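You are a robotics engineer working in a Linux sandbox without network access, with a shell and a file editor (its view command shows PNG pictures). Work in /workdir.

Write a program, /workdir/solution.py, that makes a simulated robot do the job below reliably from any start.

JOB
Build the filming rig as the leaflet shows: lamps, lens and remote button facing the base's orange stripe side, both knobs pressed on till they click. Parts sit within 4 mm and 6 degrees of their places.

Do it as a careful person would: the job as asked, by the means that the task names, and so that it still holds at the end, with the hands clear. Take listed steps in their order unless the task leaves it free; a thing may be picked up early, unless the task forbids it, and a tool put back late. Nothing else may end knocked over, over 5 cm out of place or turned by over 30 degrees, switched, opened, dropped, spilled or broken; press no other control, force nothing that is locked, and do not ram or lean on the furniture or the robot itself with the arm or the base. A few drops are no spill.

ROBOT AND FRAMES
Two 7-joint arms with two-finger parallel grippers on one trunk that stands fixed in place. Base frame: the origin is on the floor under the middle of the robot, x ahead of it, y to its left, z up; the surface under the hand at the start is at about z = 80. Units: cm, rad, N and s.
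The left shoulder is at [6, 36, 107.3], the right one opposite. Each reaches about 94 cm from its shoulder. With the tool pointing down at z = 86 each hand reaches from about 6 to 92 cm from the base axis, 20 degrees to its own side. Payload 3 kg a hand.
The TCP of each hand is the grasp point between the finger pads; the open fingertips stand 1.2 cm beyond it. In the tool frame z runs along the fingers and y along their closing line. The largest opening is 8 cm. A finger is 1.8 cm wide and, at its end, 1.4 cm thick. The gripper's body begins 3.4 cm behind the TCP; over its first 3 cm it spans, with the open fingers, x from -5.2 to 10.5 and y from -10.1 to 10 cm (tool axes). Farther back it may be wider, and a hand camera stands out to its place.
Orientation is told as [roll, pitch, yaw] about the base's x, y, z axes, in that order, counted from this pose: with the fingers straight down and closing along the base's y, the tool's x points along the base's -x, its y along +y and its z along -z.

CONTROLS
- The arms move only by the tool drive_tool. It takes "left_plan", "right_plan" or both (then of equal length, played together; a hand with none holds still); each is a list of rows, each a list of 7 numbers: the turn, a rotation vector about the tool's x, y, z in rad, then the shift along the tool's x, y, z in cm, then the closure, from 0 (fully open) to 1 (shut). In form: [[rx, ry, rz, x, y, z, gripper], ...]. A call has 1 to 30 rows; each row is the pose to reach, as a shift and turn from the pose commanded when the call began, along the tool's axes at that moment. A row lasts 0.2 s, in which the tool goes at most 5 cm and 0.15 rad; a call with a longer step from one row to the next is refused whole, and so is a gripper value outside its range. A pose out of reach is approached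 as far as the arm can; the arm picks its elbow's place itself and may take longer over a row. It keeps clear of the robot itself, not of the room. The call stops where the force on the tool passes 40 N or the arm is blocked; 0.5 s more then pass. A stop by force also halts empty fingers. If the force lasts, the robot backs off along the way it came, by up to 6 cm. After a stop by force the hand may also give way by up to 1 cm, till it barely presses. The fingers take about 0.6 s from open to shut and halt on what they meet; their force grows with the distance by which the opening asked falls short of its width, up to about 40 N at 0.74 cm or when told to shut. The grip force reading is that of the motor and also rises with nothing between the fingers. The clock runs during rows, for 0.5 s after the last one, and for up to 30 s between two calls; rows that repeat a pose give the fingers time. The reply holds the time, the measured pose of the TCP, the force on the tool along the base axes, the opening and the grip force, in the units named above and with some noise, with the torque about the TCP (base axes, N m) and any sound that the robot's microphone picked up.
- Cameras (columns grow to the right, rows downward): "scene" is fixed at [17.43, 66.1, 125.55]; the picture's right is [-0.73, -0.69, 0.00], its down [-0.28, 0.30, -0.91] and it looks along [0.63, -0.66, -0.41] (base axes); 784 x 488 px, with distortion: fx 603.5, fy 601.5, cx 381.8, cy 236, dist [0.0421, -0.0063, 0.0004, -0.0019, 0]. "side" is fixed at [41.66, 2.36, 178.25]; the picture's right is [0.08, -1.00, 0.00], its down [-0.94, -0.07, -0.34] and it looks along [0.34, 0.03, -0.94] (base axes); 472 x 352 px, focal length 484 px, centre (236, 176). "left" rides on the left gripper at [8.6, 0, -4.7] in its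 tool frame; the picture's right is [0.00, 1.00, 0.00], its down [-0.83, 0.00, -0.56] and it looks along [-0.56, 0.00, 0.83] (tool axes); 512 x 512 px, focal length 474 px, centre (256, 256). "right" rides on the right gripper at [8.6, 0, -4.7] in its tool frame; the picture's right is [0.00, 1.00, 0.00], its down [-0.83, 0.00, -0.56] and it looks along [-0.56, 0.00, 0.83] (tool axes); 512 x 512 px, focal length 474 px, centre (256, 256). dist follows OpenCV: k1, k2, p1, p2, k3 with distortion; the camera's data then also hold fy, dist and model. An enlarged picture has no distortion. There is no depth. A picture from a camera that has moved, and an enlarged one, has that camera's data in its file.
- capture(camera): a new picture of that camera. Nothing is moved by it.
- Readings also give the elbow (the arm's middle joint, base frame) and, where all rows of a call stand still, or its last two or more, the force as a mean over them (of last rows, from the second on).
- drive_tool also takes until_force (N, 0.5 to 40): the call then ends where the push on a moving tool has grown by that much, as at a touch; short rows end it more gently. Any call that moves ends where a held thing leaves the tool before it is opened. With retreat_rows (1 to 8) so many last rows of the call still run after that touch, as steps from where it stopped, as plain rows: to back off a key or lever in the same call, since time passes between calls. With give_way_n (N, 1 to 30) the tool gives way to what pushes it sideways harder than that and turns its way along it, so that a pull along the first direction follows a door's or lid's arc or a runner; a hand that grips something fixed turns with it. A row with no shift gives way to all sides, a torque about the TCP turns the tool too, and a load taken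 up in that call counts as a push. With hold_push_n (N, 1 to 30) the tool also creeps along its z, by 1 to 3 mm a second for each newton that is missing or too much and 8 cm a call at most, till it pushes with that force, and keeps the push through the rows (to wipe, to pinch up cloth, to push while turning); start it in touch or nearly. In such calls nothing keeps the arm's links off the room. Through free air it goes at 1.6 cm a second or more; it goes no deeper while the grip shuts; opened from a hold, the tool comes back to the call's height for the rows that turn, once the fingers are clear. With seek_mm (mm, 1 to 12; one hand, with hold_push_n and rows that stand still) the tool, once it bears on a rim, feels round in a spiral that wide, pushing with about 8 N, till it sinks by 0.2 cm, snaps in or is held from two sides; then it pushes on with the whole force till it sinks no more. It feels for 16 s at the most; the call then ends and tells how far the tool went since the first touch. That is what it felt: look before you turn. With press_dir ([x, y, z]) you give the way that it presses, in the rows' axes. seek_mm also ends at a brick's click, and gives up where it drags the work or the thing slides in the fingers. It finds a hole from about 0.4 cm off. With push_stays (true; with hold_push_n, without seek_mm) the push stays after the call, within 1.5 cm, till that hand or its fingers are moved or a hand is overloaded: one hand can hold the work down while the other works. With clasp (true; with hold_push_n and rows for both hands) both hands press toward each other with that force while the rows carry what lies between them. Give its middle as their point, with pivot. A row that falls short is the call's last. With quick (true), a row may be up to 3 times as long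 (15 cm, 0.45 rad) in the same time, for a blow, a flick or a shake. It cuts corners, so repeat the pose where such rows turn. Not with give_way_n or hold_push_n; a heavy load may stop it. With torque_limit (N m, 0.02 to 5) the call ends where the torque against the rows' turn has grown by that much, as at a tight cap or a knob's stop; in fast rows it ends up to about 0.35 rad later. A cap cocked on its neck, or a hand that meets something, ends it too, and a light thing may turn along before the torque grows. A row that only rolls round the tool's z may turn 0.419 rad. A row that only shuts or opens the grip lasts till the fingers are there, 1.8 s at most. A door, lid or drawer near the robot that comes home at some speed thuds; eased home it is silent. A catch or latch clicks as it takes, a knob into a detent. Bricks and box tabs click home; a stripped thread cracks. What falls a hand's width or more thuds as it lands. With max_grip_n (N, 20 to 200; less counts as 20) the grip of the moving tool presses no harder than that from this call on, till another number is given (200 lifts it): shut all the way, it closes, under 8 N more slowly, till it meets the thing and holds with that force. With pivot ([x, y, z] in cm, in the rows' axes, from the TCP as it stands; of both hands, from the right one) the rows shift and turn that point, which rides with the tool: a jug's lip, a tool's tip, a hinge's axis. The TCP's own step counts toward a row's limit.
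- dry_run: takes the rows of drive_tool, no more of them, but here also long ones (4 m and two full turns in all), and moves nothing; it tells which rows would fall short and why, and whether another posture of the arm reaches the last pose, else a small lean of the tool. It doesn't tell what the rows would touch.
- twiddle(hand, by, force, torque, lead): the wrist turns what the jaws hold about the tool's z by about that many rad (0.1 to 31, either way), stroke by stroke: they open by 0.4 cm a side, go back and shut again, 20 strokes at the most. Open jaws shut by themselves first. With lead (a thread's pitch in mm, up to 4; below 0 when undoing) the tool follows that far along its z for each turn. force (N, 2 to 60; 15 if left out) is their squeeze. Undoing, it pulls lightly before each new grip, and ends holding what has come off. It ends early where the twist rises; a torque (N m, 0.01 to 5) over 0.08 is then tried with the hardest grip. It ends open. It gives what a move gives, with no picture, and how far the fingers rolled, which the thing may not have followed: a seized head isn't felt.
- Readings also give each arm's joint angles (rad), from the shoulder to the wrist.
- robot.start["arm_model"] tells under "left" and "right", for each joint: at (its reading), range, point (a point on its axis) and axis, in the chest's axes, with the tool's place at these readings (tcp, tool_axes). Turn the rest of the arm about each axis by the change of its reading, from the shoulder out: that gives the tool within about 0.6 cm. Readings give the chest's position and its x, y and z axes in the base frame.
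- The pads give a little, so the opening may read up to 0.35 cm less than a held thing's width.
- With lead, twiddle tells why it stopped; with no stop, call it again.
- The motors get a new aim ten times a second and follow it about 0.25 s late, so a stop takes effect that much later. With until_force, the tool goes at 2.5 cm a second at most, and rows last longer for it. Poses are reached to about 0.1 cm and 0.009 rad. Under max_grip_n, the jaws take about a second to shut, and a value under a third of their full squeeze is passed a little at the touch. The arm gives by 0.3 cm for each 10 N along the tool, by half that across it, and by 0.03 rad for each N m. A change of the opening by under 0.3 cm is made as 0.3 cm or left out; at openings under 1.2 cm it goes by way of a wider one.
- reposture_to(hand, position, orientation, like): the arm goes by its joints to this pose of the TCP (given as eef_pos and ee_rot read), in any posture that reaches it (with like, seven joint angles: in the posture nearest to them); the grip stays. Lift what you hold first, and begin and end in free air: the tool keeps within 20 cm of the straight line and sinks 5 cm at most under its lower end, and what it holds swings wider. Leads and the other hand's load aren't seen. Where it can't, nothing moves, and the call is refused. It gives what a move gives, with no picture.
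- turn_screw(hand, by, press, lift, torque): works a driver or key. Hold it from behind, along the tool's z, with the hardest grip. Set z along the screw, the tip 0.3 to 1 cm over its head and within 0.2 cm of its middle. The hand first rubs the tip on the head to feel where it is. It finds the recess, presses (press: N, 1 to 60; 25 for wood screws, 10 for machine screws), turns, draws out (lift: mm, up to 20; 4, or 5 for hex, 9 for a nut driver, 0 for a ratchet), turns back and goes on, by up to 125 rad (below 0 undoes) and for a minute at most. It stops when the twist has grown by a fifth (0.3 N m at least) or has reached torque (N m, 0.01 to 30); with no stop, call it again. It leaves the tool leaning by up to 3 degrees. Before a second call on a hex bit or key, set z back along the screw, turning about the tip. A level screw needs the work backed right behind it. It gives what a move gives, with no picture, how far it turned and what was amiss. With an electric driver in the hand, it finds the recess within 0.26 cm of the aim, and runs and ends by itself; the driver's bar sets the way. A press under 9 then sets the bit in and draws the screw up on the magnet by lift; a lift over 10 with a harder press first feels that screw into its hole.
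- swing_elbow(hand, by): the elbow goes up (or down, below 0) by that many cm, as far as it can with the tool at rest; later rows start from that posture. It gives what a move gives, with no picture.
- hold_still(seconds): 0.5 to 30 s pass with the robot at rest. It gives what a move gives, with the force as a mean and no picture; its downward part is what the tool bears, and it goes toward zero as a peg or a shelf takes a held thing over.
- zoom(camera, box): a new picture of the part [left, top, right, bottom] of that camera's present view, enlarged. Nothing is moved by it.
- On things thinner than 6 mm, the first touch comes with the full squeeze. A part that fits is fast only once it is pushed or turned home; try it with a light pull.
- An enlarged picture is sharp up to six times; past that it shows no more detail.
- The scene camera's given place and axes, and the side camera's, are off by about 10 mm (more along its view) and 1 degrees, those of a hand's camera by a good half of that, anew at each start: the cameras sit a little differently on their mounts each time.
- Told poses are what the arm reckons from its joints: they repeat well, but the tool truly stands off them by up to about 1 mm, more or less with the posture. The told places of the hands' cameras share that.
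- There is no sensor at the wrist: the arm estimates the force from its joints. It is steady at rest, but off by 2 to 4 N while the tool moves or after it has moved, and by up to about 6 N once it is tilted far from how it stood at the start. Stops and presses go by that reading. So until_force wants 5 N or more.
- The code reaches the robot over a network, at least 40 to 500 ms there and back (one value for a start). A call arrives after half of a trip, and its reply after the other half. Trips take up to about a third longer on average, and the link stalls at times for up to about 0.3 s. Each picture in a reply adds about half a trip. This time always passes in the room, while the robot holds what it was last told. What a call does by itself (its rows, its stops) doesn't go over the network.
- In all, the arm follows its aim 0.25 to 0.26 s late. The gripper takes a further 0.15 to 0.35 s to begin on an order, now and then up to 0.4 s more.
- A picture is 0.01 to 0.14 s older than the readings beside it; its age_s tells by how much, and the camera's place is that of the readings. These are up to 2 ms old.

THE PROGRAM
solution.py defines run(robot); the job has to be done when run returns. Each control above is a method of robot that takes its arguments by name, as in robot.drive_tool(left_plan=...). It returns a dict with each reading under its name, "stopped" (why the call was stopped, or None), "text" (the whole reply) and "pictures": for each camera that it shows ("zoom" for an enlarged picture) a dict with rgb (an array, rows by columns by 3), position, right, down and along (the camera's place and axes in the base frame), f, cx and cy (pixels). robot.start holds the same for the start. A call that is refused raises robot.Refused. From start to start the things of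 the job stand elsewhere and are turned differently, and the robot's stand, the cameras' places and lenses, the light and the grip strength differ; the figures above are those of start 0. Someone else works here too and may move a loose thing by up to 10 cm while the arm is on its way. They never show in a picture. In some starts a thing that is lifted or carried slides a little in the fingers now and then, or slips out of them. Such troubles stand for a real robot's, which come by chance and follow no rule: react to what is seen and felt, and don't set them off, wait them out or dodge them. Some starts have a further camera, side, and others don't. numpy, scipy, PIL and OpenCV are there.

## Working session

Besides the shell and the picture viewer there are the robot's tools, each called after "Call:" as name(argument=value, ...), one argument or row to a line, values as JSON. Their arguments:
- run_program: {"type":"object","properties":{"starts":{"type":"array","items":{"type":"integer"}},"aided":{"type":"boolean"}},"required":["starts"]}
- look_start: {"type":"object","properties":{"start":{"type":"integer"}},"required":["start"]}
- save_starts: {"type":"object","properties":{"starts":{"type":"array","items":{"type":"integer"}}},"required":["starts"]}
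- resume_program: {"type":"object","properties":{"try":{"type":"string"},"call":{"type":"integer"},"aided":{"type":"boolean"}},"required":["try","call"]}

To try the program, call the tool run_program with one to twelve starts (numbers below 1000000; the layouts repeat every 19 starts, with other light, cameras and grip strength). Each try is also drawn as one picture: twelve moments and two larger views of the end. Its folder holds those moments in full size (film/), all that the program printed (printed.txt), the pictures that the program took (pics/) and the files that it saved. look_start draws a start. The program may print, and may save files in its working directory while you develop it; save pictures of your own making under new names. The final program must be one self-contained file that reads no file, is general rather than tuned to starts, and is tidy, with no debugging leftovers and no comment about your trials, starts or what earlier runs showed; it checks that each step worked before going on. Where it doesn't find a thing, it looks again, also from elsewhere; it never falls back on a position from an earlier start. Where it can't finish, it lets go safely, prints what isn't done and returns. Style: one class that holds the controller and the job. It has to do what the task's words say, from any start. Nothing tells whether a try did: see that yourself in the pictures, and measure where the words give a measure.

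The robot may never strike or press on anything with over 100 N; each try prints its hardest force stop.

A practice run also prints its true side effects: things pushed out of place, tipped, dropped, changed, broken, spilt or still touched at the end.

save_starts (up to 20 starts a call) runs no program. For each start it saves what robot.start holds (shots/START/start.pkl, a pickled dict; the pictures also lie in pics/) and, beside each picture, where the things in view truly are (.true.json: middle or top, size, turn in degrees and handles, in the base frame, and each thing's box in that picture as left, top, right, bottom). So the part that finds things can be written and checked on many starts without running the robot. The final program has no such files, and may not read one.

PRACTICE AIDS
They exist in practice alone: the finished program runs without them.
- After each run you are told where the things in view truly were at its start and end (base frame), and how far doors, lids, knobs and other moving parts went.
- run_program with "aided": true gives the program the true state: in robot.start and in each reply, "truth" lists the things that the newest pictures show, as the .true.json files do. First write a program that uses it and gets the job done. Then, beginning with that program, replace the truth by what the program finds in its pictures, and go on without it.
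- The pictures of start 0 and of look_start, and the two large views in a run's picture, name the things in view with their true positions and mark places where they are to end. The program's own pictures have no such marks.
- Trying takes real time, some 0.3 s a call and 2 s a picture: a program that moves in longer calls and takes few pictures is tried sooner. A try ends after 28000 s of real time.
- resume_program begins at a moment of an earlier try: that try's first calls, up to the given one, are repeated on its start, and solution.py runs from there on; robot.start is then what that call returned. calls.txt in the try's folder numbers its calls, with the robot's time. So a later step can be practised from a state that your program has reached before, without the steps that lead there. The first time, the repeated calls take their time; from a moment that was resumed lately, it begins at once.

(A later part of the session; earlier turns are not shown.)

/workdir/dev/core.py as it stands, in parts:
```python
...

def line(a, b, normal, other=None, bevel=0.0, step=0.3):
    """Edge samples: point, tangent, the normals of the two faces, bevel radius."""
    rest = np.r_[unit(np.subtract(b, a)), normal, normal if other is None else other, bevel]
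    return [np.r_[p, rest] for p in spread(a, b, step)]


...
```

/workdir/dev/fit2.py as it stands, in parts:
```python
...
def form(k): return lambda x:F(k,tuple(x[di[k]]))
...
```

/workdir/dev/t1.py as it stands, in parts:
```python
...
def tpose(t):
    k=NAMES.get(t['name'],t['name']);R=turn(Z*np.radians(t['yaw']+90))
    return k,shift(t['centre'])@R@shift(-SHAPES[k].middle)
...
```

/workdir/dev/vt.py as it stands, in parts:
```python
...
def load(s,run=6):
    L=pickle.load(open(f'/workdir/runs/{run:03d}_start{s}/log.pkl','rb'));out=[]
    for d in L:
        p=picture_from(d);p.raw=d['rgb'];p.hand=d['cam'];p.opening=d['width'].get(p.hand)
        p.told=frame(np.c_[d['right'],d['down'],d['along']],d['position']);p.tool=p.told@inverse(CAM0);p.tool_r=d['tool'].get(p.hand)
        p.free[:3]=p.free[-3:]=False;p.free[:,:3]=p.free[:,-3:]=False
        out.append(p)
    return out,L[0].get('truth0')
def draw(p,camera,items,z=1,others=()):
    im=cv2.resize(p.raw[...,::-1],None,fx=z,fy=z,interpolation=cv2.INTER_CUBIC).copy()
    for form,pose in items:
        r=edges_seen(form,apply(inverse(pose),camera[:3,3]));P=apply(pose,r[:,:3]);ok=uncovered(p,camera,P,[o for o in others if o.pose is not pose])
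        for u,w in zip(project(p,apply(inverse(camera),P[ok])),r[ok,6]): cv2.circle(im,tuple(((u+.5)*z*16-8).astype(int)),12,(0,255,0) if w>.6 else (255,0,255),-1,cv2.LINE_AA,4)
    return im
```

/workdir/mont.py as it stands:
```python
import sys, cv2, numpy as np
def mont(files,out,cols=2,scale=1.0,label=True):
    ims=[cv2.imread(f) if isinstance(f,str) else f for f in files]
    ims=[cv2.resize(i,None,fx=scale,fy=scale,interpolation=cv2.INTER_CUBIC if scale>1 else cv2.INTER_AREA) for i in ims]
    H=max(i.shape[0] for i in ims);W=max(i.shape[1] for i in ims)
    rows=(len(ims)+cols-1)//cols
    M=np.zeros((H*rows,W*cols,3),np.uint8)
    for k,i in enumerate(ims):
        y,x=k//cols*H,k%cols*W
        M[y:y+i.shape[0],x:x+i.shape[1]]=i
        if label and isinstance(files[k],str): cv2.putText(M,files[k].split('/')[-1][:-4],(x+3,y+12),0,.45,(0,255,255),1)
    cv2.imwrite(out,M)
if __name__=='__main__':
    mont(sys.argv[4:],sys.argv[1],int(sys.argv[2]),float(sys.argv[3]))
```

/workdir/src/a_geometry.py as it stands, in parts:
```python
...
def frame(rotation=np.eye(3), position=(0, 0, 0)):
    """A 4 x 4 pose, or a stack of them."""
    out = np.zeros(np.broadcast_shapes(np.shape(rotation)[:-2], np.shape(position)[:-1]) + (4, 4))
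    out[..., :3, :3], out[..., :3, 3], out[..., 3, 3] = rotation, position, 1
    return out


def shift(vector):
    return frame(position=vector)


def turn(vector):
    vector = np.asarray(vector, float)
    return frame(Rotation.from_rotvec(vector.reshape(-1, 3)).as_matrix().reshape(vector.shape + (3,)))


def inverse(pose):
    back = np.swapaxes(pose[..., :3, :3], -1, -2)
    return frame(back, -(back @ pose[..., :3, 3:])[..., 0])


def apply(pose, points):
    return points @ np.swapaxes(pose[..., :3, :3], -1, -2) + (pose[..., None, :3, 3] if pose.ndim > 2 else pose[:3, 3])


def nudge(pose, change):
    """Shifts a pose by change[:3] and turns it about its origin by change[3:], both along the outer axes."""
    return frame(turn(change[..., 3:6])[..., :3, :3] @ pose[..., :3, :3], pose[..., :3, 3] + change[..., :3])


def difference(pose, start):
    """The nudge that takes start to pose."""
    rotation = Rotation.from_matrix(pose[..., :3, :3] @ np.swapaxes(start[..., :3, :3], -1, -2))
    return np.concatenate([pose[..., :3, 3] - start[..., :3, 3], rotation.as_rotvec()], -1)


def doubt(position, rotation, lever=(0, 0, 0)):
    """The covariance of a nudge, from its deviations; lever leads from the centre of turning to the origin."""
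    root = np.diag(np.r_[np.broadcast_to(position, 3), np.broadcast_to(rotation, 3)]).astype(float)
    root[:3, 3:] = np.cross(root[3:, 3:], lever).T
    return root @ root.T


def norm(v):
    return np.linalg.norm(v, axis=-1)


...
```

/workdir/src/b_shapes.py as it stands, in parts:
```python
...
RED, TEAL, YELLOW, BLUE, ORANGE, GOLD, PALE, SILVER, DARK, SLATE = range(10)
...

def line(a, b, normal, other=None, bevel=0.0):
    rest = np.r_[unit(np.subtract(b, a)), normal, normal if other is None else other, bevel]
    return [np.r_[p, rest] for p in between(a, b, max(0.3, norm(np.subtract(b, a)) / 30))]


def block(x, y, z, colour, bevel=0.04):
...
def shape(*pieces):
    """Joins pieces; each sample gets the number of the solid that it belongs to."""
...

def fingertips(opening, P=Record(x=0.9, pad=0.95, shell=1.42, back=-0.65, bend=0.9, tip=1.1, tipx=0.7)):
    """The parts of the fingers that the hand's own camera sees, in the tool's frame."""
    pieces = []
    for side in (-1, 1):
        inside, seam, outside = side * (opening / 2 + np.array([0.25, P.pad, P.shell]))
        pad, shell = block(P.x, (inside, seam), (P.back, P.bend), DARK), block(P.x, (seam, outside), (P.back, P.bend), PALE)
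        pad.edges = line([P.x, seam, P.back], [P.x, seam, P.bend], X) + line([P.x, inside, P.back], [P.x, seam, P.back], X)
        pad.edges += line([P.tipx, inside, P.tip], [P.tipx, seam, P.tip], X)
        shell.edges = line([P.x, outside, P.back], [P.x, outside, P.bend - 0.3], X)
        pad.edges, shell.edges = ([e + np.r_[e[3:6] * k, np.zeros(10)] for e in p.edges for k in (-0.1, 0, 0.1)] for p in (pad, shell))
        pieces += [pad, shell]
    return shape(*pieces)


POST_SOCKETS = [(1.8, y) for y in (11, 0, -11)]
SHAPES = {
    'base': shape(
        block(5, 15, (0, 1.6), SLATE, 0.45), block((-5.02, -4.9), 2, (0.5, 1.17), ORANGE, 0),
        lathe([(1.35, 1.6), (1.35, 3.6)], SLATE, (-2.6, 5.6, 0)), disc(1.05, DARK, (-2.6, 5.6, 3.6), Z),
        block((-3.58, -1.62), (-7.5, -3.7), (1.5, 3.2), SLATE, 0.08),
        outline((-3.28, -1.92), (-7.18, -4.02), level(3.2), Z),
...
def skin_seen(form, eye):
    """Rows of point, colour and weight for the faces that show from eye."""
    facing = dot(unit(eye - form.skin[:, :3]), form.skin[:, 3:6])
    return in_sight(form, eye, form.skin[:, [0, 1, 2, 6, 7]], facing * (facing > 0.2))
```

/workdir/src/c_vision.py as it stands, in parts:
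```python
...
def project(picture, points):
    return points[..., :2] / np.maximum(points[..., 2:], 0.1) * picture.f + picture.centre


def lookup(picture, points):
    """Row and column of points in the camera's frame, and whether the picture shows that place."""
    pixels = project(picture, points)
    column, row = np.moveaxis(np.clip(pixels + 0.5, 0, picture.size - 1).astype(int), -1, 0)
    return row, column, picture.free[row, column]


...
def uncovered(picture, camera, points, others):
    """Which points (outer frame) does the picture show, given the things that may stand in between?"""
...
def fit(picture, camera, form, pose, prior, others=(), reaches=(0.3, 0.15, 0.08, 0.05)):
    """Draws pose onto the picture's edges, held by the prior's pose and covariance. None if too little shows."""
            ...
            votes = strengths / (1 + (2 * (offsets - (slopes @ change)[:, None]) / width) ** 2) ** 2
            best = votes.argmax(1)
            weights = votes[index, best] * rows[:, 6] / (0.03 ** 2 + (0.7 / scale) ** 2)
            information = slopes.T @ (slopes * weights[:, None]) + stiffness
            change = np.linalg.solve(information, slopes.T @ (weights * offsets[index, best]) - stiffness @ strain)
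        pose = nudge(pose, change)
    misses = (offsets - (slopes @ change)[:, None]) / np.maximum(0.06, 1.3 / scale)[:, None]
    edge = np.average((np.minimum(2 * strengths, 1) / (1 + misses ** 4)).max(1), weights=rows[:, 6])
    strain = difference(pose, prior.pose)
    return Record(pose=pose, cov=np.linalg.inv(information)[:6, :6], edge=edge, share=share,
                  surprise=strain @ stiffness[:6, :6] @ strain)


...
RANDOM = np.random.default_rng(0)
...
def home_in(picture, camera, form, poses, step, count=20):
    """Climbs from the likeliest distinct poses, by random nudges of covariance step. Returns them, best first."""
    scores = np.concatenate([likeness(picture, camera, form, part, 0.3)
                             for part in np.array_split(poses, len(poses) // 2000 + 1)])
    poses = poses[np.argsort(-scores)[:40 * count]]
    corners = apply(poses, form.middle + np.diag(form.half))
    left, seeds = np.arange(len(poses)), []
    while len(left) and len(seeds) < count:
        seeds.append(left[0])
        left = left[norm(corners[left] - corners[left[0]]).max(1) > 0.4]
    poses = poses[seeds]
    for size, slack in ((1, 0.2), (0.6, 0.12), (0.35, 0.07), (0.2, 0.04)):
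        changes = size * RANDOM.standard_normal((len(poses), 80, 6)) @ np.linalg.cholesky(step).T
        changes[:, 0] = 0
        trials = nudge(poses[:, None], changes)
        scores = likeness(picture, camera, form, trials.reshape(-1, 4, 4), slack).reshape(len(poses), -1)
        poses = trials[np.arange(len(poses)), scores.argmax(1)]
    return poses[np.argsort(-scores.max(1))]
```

View /workdir/v/a.png

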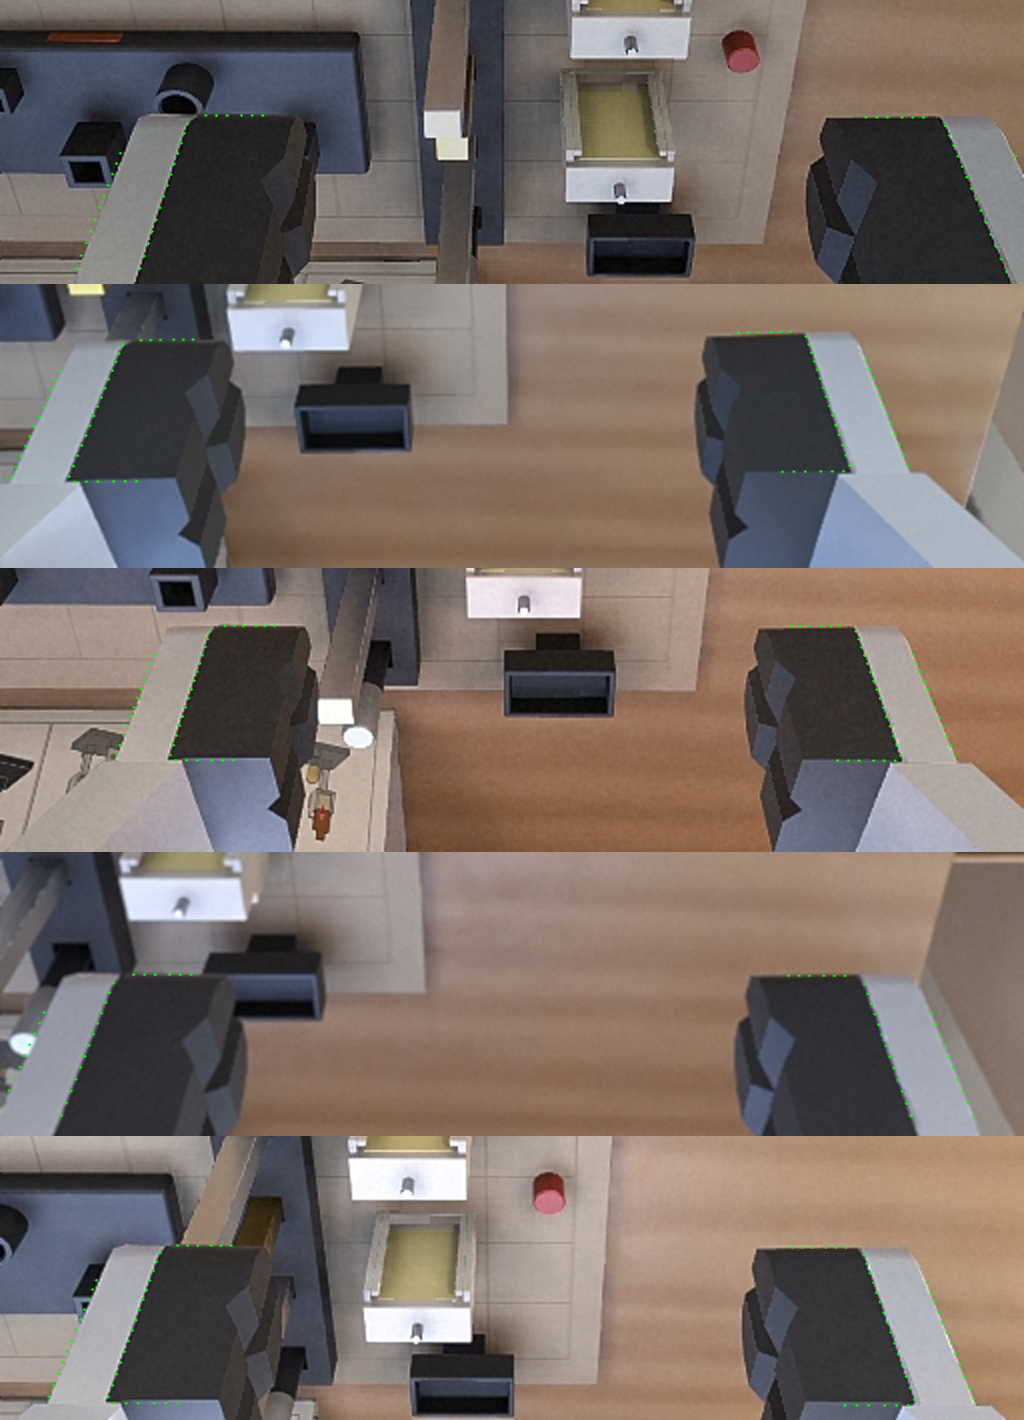

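```bash
cd /workdir; python3 - <<'E'
s=open('src/b_shapes.py').read()
a=s.index('def fingertips');b=s.index('POST_SOCKETS =')
s=s[:a]+'''def fingertips(opening):
    """The fingers' ends, with the edges that the hand's own camera sees, in the tool's frame."""
    pieces = []
    for side in (-1, 1):
        inside, seam, outside = side * (opening / 2 + np.array([0.25, 0.92, 1.43]))
        pad = block(0.9, (inside, seam), (-0.62, 0.9), DARK)
        shell = block(0.9, (seam, outside), (-0.62, 0.9), SILVER)
        pad.edges = [row for a, b in (([0.9, seam, -0.62], [0.9, seam, 0.9]), ([0.7, inside, 1.08], [0.7, seam, 1.08]),
                                      ([0.9, inside, -0.62], [0.9, seam, -0.62])) for row in line(a, b, X, step=0.1)]
        shell.edges = line([0.9, outside, -0.62], [0.9, outside, 0.6], X, step=0.2)
        pieces += [pad, shell]
    return shape(*pieces)


'''+s[b:]
s=s.replace("other=None, bevel=0.0):\n    rest","other=None, bevel=0.0, step=0.3):\n    rest").replace("max(0.3, norm(np.subtract(b, a)) / 30)","max(step, norm(np.subtract(b, a)) / 30)")
open('src/b_shapes.py','w').write(s)
s=open('src/c_vision.py').read()
s=s.replace("""    strain = difference(pose, prior.pose)
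    return Record(pose=pose, cov=np.linalg.inv(information)[:6, :6], edge=edge, share=share,
                  surprise=strain @ stiffness[:6, :6] @ strain)
""","""    skin = skin_seen(form, apply(inverse(pose), camera[:3, 3]))
    skin = skin[uncovered(picture, camera, apply(pose, skin[:, :3]), others)]
    row, column, _ = lookup(picture, apply(view @ pose, skin[:, :3]))
    colour = (picture.colours[skin[:, 3].astype(int), row, column] @ skin[:, 4] + 0.5) / (skin[:, 4].sum() + 1)
    strain = difference(pose, prior.pose)
    quality = edge * (0.2 + 0.8 * colour)
    return Record(pose=pose, cov=np.linalg.inv(information)[:6, :6], share=share, quality=quality,
                  merit=quality - 0.004 * strain @ stiffness[:6, :6] @ strain, edge=edge, colour=colour)
""")
s+='''def observe(picture, camera, form, belief, others=()):
    """The best fit of a form near where it is believed to be, or None if too little of that place shows."""
    first = fit(picture, camera, form, belief.pose, belief, others)
    if first is None:
        return None
    poses = nudge(belief.pose, 1.3 * RANDOM.standard_normal((1500, 6)) @ np.linalg.cholesky(belief.cov).T)
    fits = [fit(picture, camera, form, pose, belief, others, (0.15, 0.08, 0.05))
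            for pose in home_in(picture, camera, form, poses, belief.cov / 9, 6)[:3]]
    return max(filter(None, [first, *fits]), key=lambda found: found.merit)


RESTS = turn(np.pi / 2 * np.array([0 * X, X, -X, Y, -Y, 2 * X]))
LOOSELY = doubt((1, 1, 0.4), (0.15, 0.15, 0.5))
DRIFT = doubt(0.04, 0.002)


def inside(thing, points, margin=0.0):
    local = apply(inverse(thing.pose), points)[..., None, :] - thing.form.solids[:, :3]
    return (np.abs(local) < thing.form.solids[:, 3:] + margin).all(-1).any(-1)


def guesses(picture, form, floor, others, rests, limit):
    """Poses of a form lying on the floor (z), short of limit (x), where the picture shows its colour near an edge."""
    colour = np.bincount(form.skin[:, 6].astype(int)).argmax()
    reach = int(np.clip(2 * np.median(form.half), 1.5, 12) * picture.f / (picture.camera[2, 3] - floor))
    bold = np.uint8(np.hypot(picture.gx, picture.gy).max(2) > 9)
    likely = cv2.dilate(np.uint8(cv2.blur(picture.colours[colour], (5, 5)) > 0.5), np.ones((7, 7)))
    row, column = np.nonzero(likely * cv2.dilate(bold, np.ones((reach, reach))) * picture.free)
    if not len(row):
        return []
    count = min(30000, 15 * len(row))
    pick = RANDOM.integers(len(row), size=count)
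    rays = np.c_[(np.c_[column, row][pick] - picture.centre) / picture.f, np.ones(count)] @ picture.camera[:3, :3].T
    rest = rests[RANDOM.integers(len(rests), size=count) * (RANDOM.random(count) < 0.6)]
    drop = floor + np.abs(rest[:, 2, :3]) @ form.half - picture.camera[2, 3]
    middles = picture.camera[:3, 3] + rays * (drop / np.minimum(rays[:, 2], -0.2))[:, None]
    keep = middles[:, 0] < limit
    for other in others:
        keep &= ~inside(other, middles)
    yaws = turn(np.outer(RANDOM.uniform(0, 2 * np.pi, count), Z))
    return (shift(middles) @ yaws @ rest @ shift(-form.middle))[keep]


def confirm(pictures, form, pose, others):
    """Follows a guess through all pictures; its quality is the mean over those that ought to show it."""
    belief, marks, shares = Record(pose=pose, cov=LOOSELY), 0, 0.2
    for picture in pictures:
        found = fit(picture, picture.camera, form, belief.pose, belief, others, (0.4, 0.2, 0.1, 0.05))
        if found and found.share > 0.25:
            marks, shares = marks + found.share * found.merit, shares + found.share
            if found.quality > 0.35:
                belief = Record(pose=found.pose, cov=found.cov + DRIFT)
    return Record(form=form, pose=belief.pose, cov=belief.cov, quality=marks / shares)


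def search(pictures, form, floor, others, rests=RESTS, limit=np.inf):
    """Places where the pictures may show the form, best first, leaving aside the things already known."""
    fits, places = [], []
    for picture in pictures:
        poses = guesses(picture, form, floor, others, rests, limit)
        if len(poses):
            step = doubt((0.3, 0.3, 0.1), (0.06, 0.06, 0.4 / norm(form.half[:2])), -form.middle)
            for pose in home_in(picture, picture.camera, form, poses, step, 24)[:8]:
                found = fit(picture, picture.camera, form, pose, Record(pose=pose, cov=LOOSELY), others, (0.2, 0.1))
                if found and found.quality > 0.3:
                    fits.append((found.quality * min(1, found.share + 0.4), found.pose, picture))
    for _, pose, picture in sorted(fits, key=lambda entry: -entry[0]):
        middle = apply(pose, form.middle)
        if len(places) < 12 and sum(norm(apply(p.pose, form.middle) - middle) < 1.5 for p in places) < 4:
            places.append(confirm(sorted(pictures, key=lambda p: p is not picture), form, pose, others))
    return sorted(places, key=lambda place: -place.quality)


'''
open('src/c_vision.py','w').write(s)
E
cd dev; cat > t6.py <<'E'
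from vt import *
from t1 import tpose
HE=pickle.load(open('he6.pkl','rb'))
ORDER=[('base',1),('narrow rack',1),('wide rack',1),('battery',2),('knob',2),('windshield',1),('blue filter',1),('orange filter',1),('short post',1),('lamp',2),('cradle',1),('camera',1),('remote',1),('long post',2),('microphone',1)]
for s in map(int,sys.argv[1:]):
    P,tr=load(s);T=[tpose(t)[:1]+(np.array(t['centre']),) for t in tr]
    for p in P:
        p.camera=p.tool@HE[s,p.hand]
        for so in fingertips(p.opening).solids:
            c=so[:3]+(so[3:]+[.1,.3,.3])*np.array(list(itertools.product((-1,1),repeat=3)));c=np.r_[c,c+[0,np.sign(so[1])*1.3,-2]]
            m=np.uint8(p.free);cv2.fillConvexPoly(m,cv2.convexHull(np.int32(project(p,apply(inverse(HE[s,p.hand]),c)))),0);p.free=m>0
    use=[P[i] for i in(0,1,4,5,6,9)];known=[];lim=np.inf
    for k,n in ORDER:
        t0=time.time();form=SHAPES[k]
        pl=search(use,form,80.5,known,RESTS[:1] if len(known)<3 else RESTS,lim);out=[]
        for c in pl:
            mid=apply(c.pose,form.middle)
            if any(inside(o,mid,.3) for o in known) or any(norm(mid-m)<1.5 for m,_ in out): continue
            if len(out)<n: known.append(c)
            e=min([mid-t[1] for t in T if t[0]==k] or [mid-known[0].pose[:3,3]],key=norm)
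            out.append((mid,f"{c.quality:.2f} e{e.round(2)} r{np.degrees(difference(c.pose,np.eye(4))[3:]).round()}" if len(out)<n else f"next {c.quality:.2f}"))
            if len(out)>n: break
        print(s,k,' | '.join(o[1] for o in out),f'{time.time()-t0:.1f}s')
        lim=known[0].pose[0,3]+14
    mont([draw(p,p.camera,[(t.form,t.pose) for t in known],1,known) for p in use],f'../v/det{s}.png',3,1)
E
export OMP_NUM_THREADS=1; python3 t6.py 0 > /tmp/o1 & python3 t6.py 26 > /tmp/o2; wait; cat /tmp/o1 /tmp/o2
```

```text
0 base 0.75 e[ 0.06  0.01 -0.11] r[ 0.  0. -0.] | next 0.28 7.0s
0 narrow rack 0.70 e[-0.95 20.52  1.06] r[ 0. -0.  0.] | next 0.31 5.3s
0 wide rack 0.68 e[ -2.04 -21.5    1.11] r[  0.   0. 180.] | next 0.28 5.5s
0 battery 0.80 e[ 0.03 -0.03 -0.02] r[ 0.  0. -0.] | 0.79 e[ 0.01 -0.05 -0.01] r[-126.    4.  126.] 4.2s
0 knob 0.83 e[13.96  4.45  0.13] r[  -0.   -1. -150.] 2.3s
0 windshield 0.88 e[ 0.15  0.02 -0.21] r[ -1.  -0. 157.] | next 0.38 4.2s
0 blue filter 0.52 e[ 0.32 -0.02 -0.01] r[ -7.   3. 179.] 2.1s
0 orange filter 0.58 e[ 0.12 -0.01 -0.15] r[-1.  4. -1.] | next 0.32 3.1s
0 short post 0.61 e[-38.8  -76.12  -0.6 ] r[ 124. -125.    5.] | next 0.46 4.4s
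0 lamp 0.61 e[ 0.08  0.03 -0.03] r[0. 0. 0.] | 0.54 e[ 0.11  0.04 -0.01] r[ 0. -0.  1.] | next 0.33 6.9s
0 cradle 0.74 e[ 0.28  0.01 -0.11] r[  0.   0. 180.] | next 0.17 5.9s
0 camera 0.67 e[ 0.1  -0.   -0.11] r[-0.  0. -0.] | next 0.45 6.7s
0 remote 0.80 e[ 0.04 -0.06 -0.  ] r[   1. -179.   -0.] | next 0.47 6.1s
0 long post 0.72 e[ 0.13 -0.02 -0.07] r[180.   2.   0.] | 0.66 e[ 0.24 -0.06  0.02] r[   2.   -2. -180.] | next 0.60 5.7s
0 microphone 0.61 e[ 0.25 -0.06 -0.07] r[   0.   -0. -152.] | next 0.34 5.1s
26 base 0.74 e[-0.15 -0.   -0.01] r[ 0.  0. -0.] | next 0.40 6.8s
26 narrow rack 0.70 e[-0.84 20.51  1.01] r[-0. -0.  0.] | next 0.34 5.3s
26 wide rack 0.63 e[ -2.04 -21.48   1.01] r[-0.  0. -0.] | next 0.36 5.5s
26 battery 0.78 e[ 0.06  0.16 -0.22] r[   4.    3. -145.] | 0.74 e[-0.09  0.04  0.04] r[ 0. -2. -3.] 2.3s
26 knob 0.81 e[ 0.02 -0.06  0.12] r[  1.  -1. -83.] | 0.81 e[ 6.02 -0.06  0.08] r[ -4.   0. 135.] 3.4s
26 windshield 0.88 e[-0.14  0.03 -0.01] r[   2.    1. -171.] 4.2s
26 blue filter 0.52 e[-0.01  0.02  0.29] r[ 1. -4.  1.] | next 0.19 3.1s
26 orange filter 0.55 e[-0.09  0.02 -0.19] r[  6.   1. 179.] | next 0.13 3.3s
26 short post 0.39 e[ 0.8   0.49 -0.49] r[ -1. -10.  89.] 4.0s
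26 lamp 0.68 e[-0.01 -0.01  0.03] r[  -0.    0. -135.] | 0.53 e[-0.14 -0.04  0.05] r[ 0. -0.  0.] | next 0.29 7.3s
26 cradle 0.66 e[ 0.01 -0.04  0.04] r[-0.  1.  0.] | next 0.23 5.6s
26 camera 0.65 e[-0.09  0.04  0.05] r[-0. -0.  0.] | next 0.41 6.5s
26 remote 0.76 e[-0.14  0.01  0.09] r[  -2.    0. -179.] | next 0.39 6.1s
26 long post 0.70 e[-0.03 -0.02 -0.01] r[0. 0. 1.] | 0.68 e[-0.   -0.01  0.02] r[ 0. -0.  1.] | next 0.42 6.1s
26 microphone 0.62 e[ 0.04 -0.09  0.06] r[ -1.   1. 129.] | next 0.38 5.1s
```

View /workdir/v/det0.png

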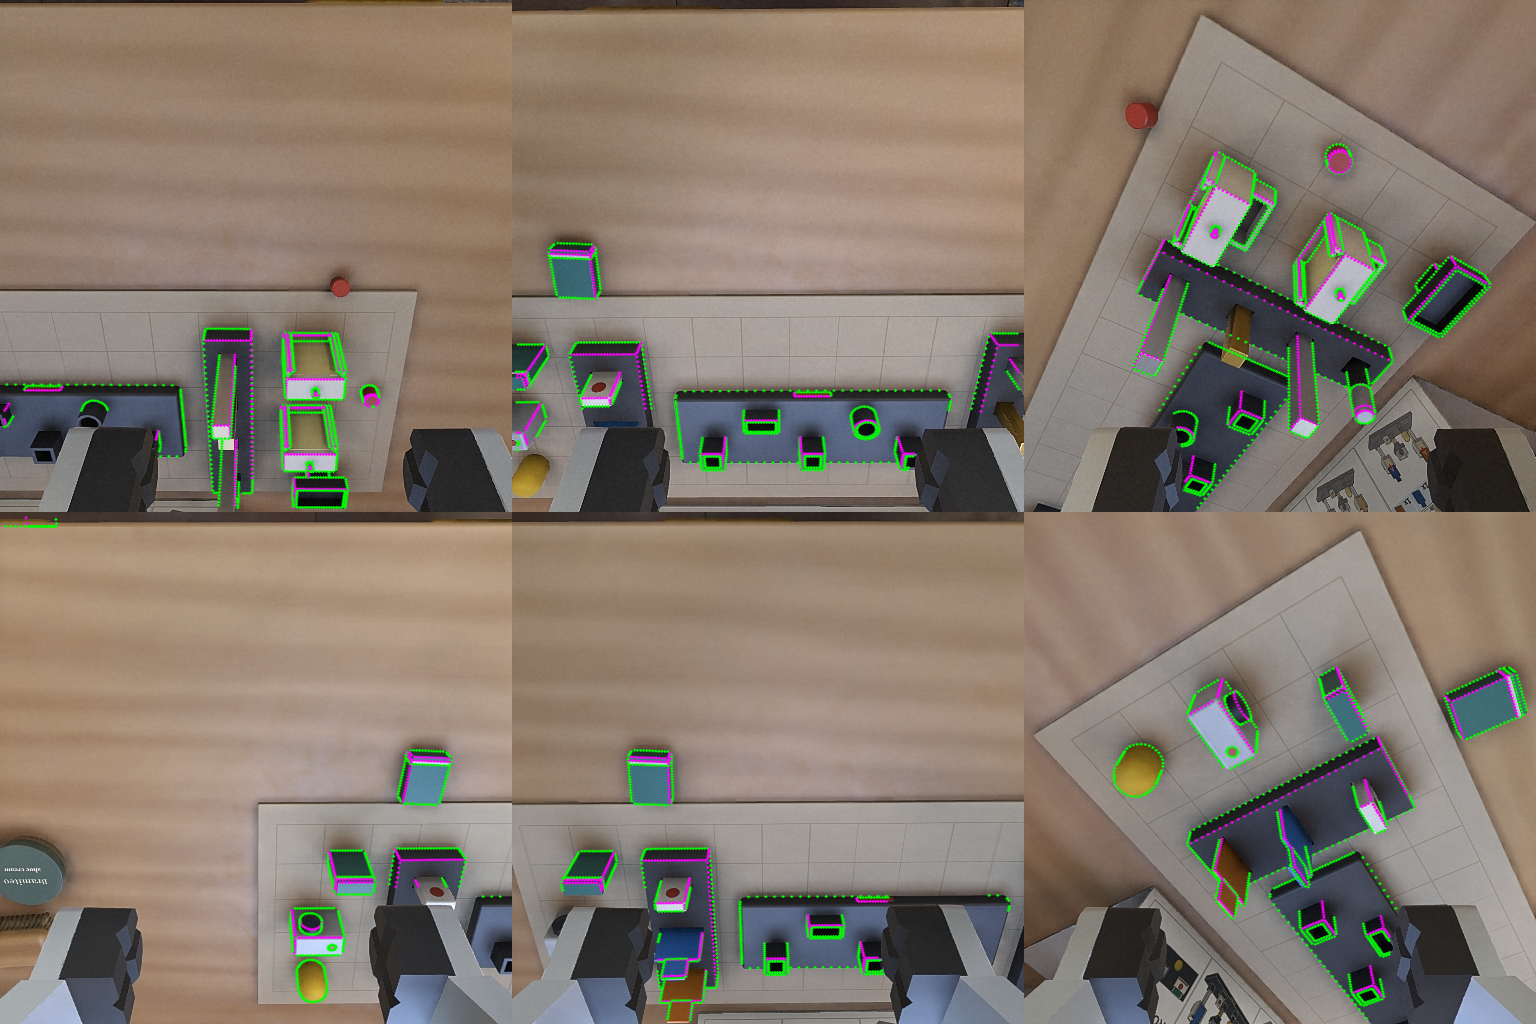

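```bash
cd /workdir; python3 - <<'E'
s=open('src/c_vision.py').read()
s=s.replace("""    poses = poses[np.argsort(-scores)[:40 * count]]
    corners = apply(poses, form.middle + np.diag(form.half))
    left, seeds = np.arange(len(poses)), []
    while len(left) and len(seeds) < count:
        seeds.append(left[0])
        left = left[norm(corners[left] - corners[left[0]]).max(1) > 0.4]
    poses = poses[seeds]
""","""    marks, seeds = apply(poses, form.middle + np.r_[np.diag(form.half), [0 * X]]), []
    for _ in range(count):
        seeds.append(scores.argmax())
        apart = norm(marks - marks[seeds[-1]])
        scores *= (apart.max(1) > 0.4) * np.where(apart[:, 3] < 1.5, 0.9, 1)
    poses = poses[seeds]
""")
s=s.replace("""    return poses[np.argsort(-scores.max(1))]
""","""    middles, scores, order = apply(poses, form.middle[None])[:, 0], scores.max(1), []
    for _ in poses:
        order.append(scores.argmax())
        scores *= np.where(norm(middles - middles[order[-1]]) < 1.5, 0.85, 1)
        scores[order] = -1
    return poses[order]
""")
s=s.replace("""    colour = (picture.colours[skin[:, 3].astype(int), row, column] @ skin[:, 4] + 0.5) / (skin[:, 4].sum() + 1)
""","""    tones = skin[:, 3].astype(int)
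    weights = skin[:, 4] / (np.bincount(tones, skin[:, 4])[tones] + 3) ** 0.4
    colour = (picture.colours[tones, row, column] @ weights + 0.15) / (weights.sum() + 0.3)
""")
a=s.index("    for _, pose, picture in sorted(fits")
s=s[:a]+'''    for _, pose, picture in sorted(fits, key=lambda entry: -entry[0]):
        middle = apply(pose, form.middle)
        if len(places) < 10 and sum(norm(apply(p.pose, form.middle) - middle) < 1.5 for p in places) < 3:
            places.append(confirm(sorted(pictures, key=lambda p: p is not picture), form, pose, others))
    return sorted(places, key=lambda place: -place.quality)


def flips(form, pose):
    """A pose and its half turns about the form's middle, which may look much alike."""
    return pose @ shift(form.middle) @ turn(np.pi * np.array([0 * X, X, Y, Z])) @ shift(-form.middle)


'''
open('src/c_vision.py','w').write(s)
s=open('dev/t6.py').read()
s=s.replace("            if len(out)<n: known.append(c)\n","""            fl=''
            if len(out)<n:
                F=[confirm(use,form,q,known) for q in flips(form,c.pose)];c=max(F,key=lambda f:f.quality);known.append(c);fl=str(np.round(sorted(f.quality for f in F),2))
                if k=='short post':
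                    for p in use: r=fit(p,p.camera,form,c.pose,c,known[:-1]);print(r and np.round([r.edge,r.colour,r.share],2),end='')
""").replace("""round()}" if len""","""round()}{fl}" if len""").replace("tpose(t)[:1]","tpose(t)[:1]")
open('dev/t6.py','w').write(s)
E
cd dev; export OMP_NUM_THREADS=1; python3 -m cProfile -o /tmp/prof t6.py 0 > /tmp/o1 & python3 t6.py 26 > /tmp/o2; wait; cat /tmp/o1 /tmp/o2; python3 -c "
import pstats;pstats.Stats('/tmp/prof').sort_stats('tottime').print_stats(12)" | tail -18 | cut -c1-130
```

```text
0 base 0.74 e[ 0.06  0.01 -0.11] r[ 0.  0. -0.][0.21 0.32 0.37 0.74] | next 0.34 7.2s
0 narrow rack 0.70 e[-0.99 20.5   1.05] r[-180.   -0.   -0.][0.7 0.7 0.7 0.7] | next 0.35 5.2s
0 wide rack 0.67 e[ -2.04 -21.5    1.1 ] r[180.  -0.  -0.][0.67 0.67 0.67 0.67] | next 0.28 5.4s
0 battery 0.80 e[ 0.03 -0.03 -0.02] r[-0. -0. -0.][0.63 0.63 0.8  0.8 ] | 0.79 e[-0.22 -0.13  0.19] r[-126.    4.  126.][0.5  0.5  0.79 0.79] | next 0.29 5.4s
0 knob 0.82 e[13.97  4.45  0.14] r[  0.   0. -87.][0.5  0.5  0.82 0.82] | 0.73 e[ 0.04  0.   -0.07] r[-20. -14. 113.][0.43 0.44 0.72 0.73] 3.0s
0 windshield 0.88 e[ 0.15  0.02 -0.21] r[ -1.  -0. 155.][0.26 0.37 0.88 0.88] | next 0.32 4.5s
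0 blue filter 0.52 e[ 0.32 -0.02 -0.02] r[-2. -4. -1.][0.37 0.37 0.52 0.52] | next 0.26 2.6s
0 orange filter 0.37 e[ 0.85  0.86 -1.08] r[ 5. -2.  2.][0.25 0.25 0.37 0.37] | next 0.17 3.4s
NoneNoneNone[0.91 0.9  0.45]NoneNone0 short post 0.62 e[-38.8  -76.12  -0.6 ] r[125. 124.  -7.][0.61 0.61 0.62 0.62] | next 0.41 5.2s
0 lamp 0.61 e[ 0.08  0.03 -0.03] r[0. 0. 0.][0.24 0.24 0.36 0.61] | 0.54 e[ 0.11  0.04 -0.01] r[ 1. -0.  1.][0.18 0.27 0.29 0.54] | next 0.33 9.3s
0 cradle 0.75 e[ 0.26  0.02 -0.1 ] r[-0.  0. -0.][0.21 0.21 0.75 0.75] | next 0.38 6.0s
0 camera 0.71 e[ 0.1  -0.   -0.11] r[-1.  0. -1.][0.26 0.27 0.39 0.71] | next 0.45 7.0s
0 remote 0.79 e[ 0.05 -0.01 -0.02] r[  -1.    0. -179.][0.52 0.7  0.79 0.79] | next 0.54 8.2s
0 long post 0.72 e[ 0.14 -0.02 -0.08] r[ -1. 180.  -0.][0.71 0.71 0.72 0.72] | 0.69 e[ 0.2   0.01 -0.09] r[-0. -0. 93.][0.68 0.68 0.69 0.69] | next 0.65 9.1s
0 microphone 0.59 e[ 0.36 -0.18 -0.23] r[ -0.  -0. 154.][0.23 0.24 0.58 0.59] | next 0.38 6.1s
26 base 0.73 e[-0.11 -0.01  0.04] r[ 0.  0. -0.][0.24 0.36 0.39 0.73] | next 0.27 6.5s
26 narrow rack 0.69 e[-0.84 20.51  1.01] r[180.   0.   1.][0.69 0.69 0.69 0.69] | next 0.34 4.8s
26 wide rack 0.63 e[ -2.04 -21.48   1.01] r[  -0. -180.    0.][0.63 0.63 0.63 0.63] | next 0.36 4.6s
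26 battery 0.78 e[ 0.06  0.16 -0.22] r[ 2. -3. 35.][0.68 0.68 0.78 0.78] | 0.70 e[-0.06  0.04 -0.02] r[ 0. -0.  0.][0.62 0.62 0.7  0.7 ] 2.4s
26 knob 0.82 e[ 6.03 -0.07  0.09] r[  0.  -2. -60.][0.49 0.5  0.81 0.82] | 0.81 e[ 0.02 -0.06  0.12] r[  1.  -1. -89.][0.5  0.51 0.8  0.81] 3.4s
26 windshield 0.88 e[-0.15  0.03 -0.01] r[  1.  -1. -83.][0.25 0.25 0.88 0.88] 4.1s
26 blue filter 0.51 e[-0.    0.02  0.3 ] r[ 1. -4.  1.][0.39 0.39 0.51 0.51] | next 0.19 2.9s
26 orange filter 0.56 e[-0.03  0.03 -0.07] r[  6.  -0. 179.][0.36 0.36 0.56 0.56] | next 0.14 3.9s
[0.13 0.62 0.67][0.69 0.8  0.69][0.25 0.68 0.68]None[0.88 0.95 0.66]None26 short post 0.45 e[ 0.75  0.46 -0.48] r[ -3. 174.   8.][0.44 0.44 0.45 0.45] | next 0.23 5.0s
26 lamp 0.52 e[-0.14 -0.04  0.05] r[ 0. -0. -0.][0.21 0.26 0.31 0.52] | 0.37 e[0.7  0.48 0.41] r[-4.  4. 42.][0.21 0.3  0.32 0.37] | next 0.32 8.4s
26 cradle 0.65 e[ 0.01 -0.04  0.04] r[  -1.   -0. -180.][0.22 0.22 0.65 0.65] | next 0.25 6.1s
26 camera 0.64 e[-0.09  0.04  0.05] r[ 0. -0.  1.][0.22 0.32 0.43 0.64] | next 0.46 6.4s
26 remote 0.75 e[-0.14  0.01  0.09] r[  -2.    0. -179.][0.57 0.7  0.75 0.75] | next 0.52 5.6s
26 long post 0.70 e[-0.03 -0.02 -0.01] r[  0.   0. -90.][0.69 0.69 0.7  0.7 ] | 0.66 e[-0.   -0.01  0.02] r[-129. -125.    0.][0.66 0.66 0.66 0.66] | next 0.57 7.7s
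26 microphone 0.58 e[ 0.02 -0.06  0.06] r[ 1. -0. 42.][0.22 0.22 0.57 0.58] | next 0.33 7.2s
   Ordered by: internal time
   List reduced from 2577 to 12 due to restriction <12>

   ncalls  tottime  percall  cumtime  percall filename:lineno(function)
   343727   15.662    0.000   15.662    0.000 {method 'reduce' of 'numpy.ufunc' objects}
    20052   12.169    0.001   12.169    0.001 src:285(project)
     1344   10.681    0.008   37.827    0.028 src:388(likeness)
   127648    7.860    0.000    8.292    0.000 src:41(apply)
    62258    3.858    0.000    7.394    0.000 src:222(hidden)
       82    2.650    0.032   50.157    0.612 src:403(home_in)
     1952    2.484    0.001   29.149    0.015 src:324(fit)
     9744    2.225    0.000   10.437    0.001 src:289(lookup)
     1332    1.999    0.002    4.171    0.003 src:443(inside)
```

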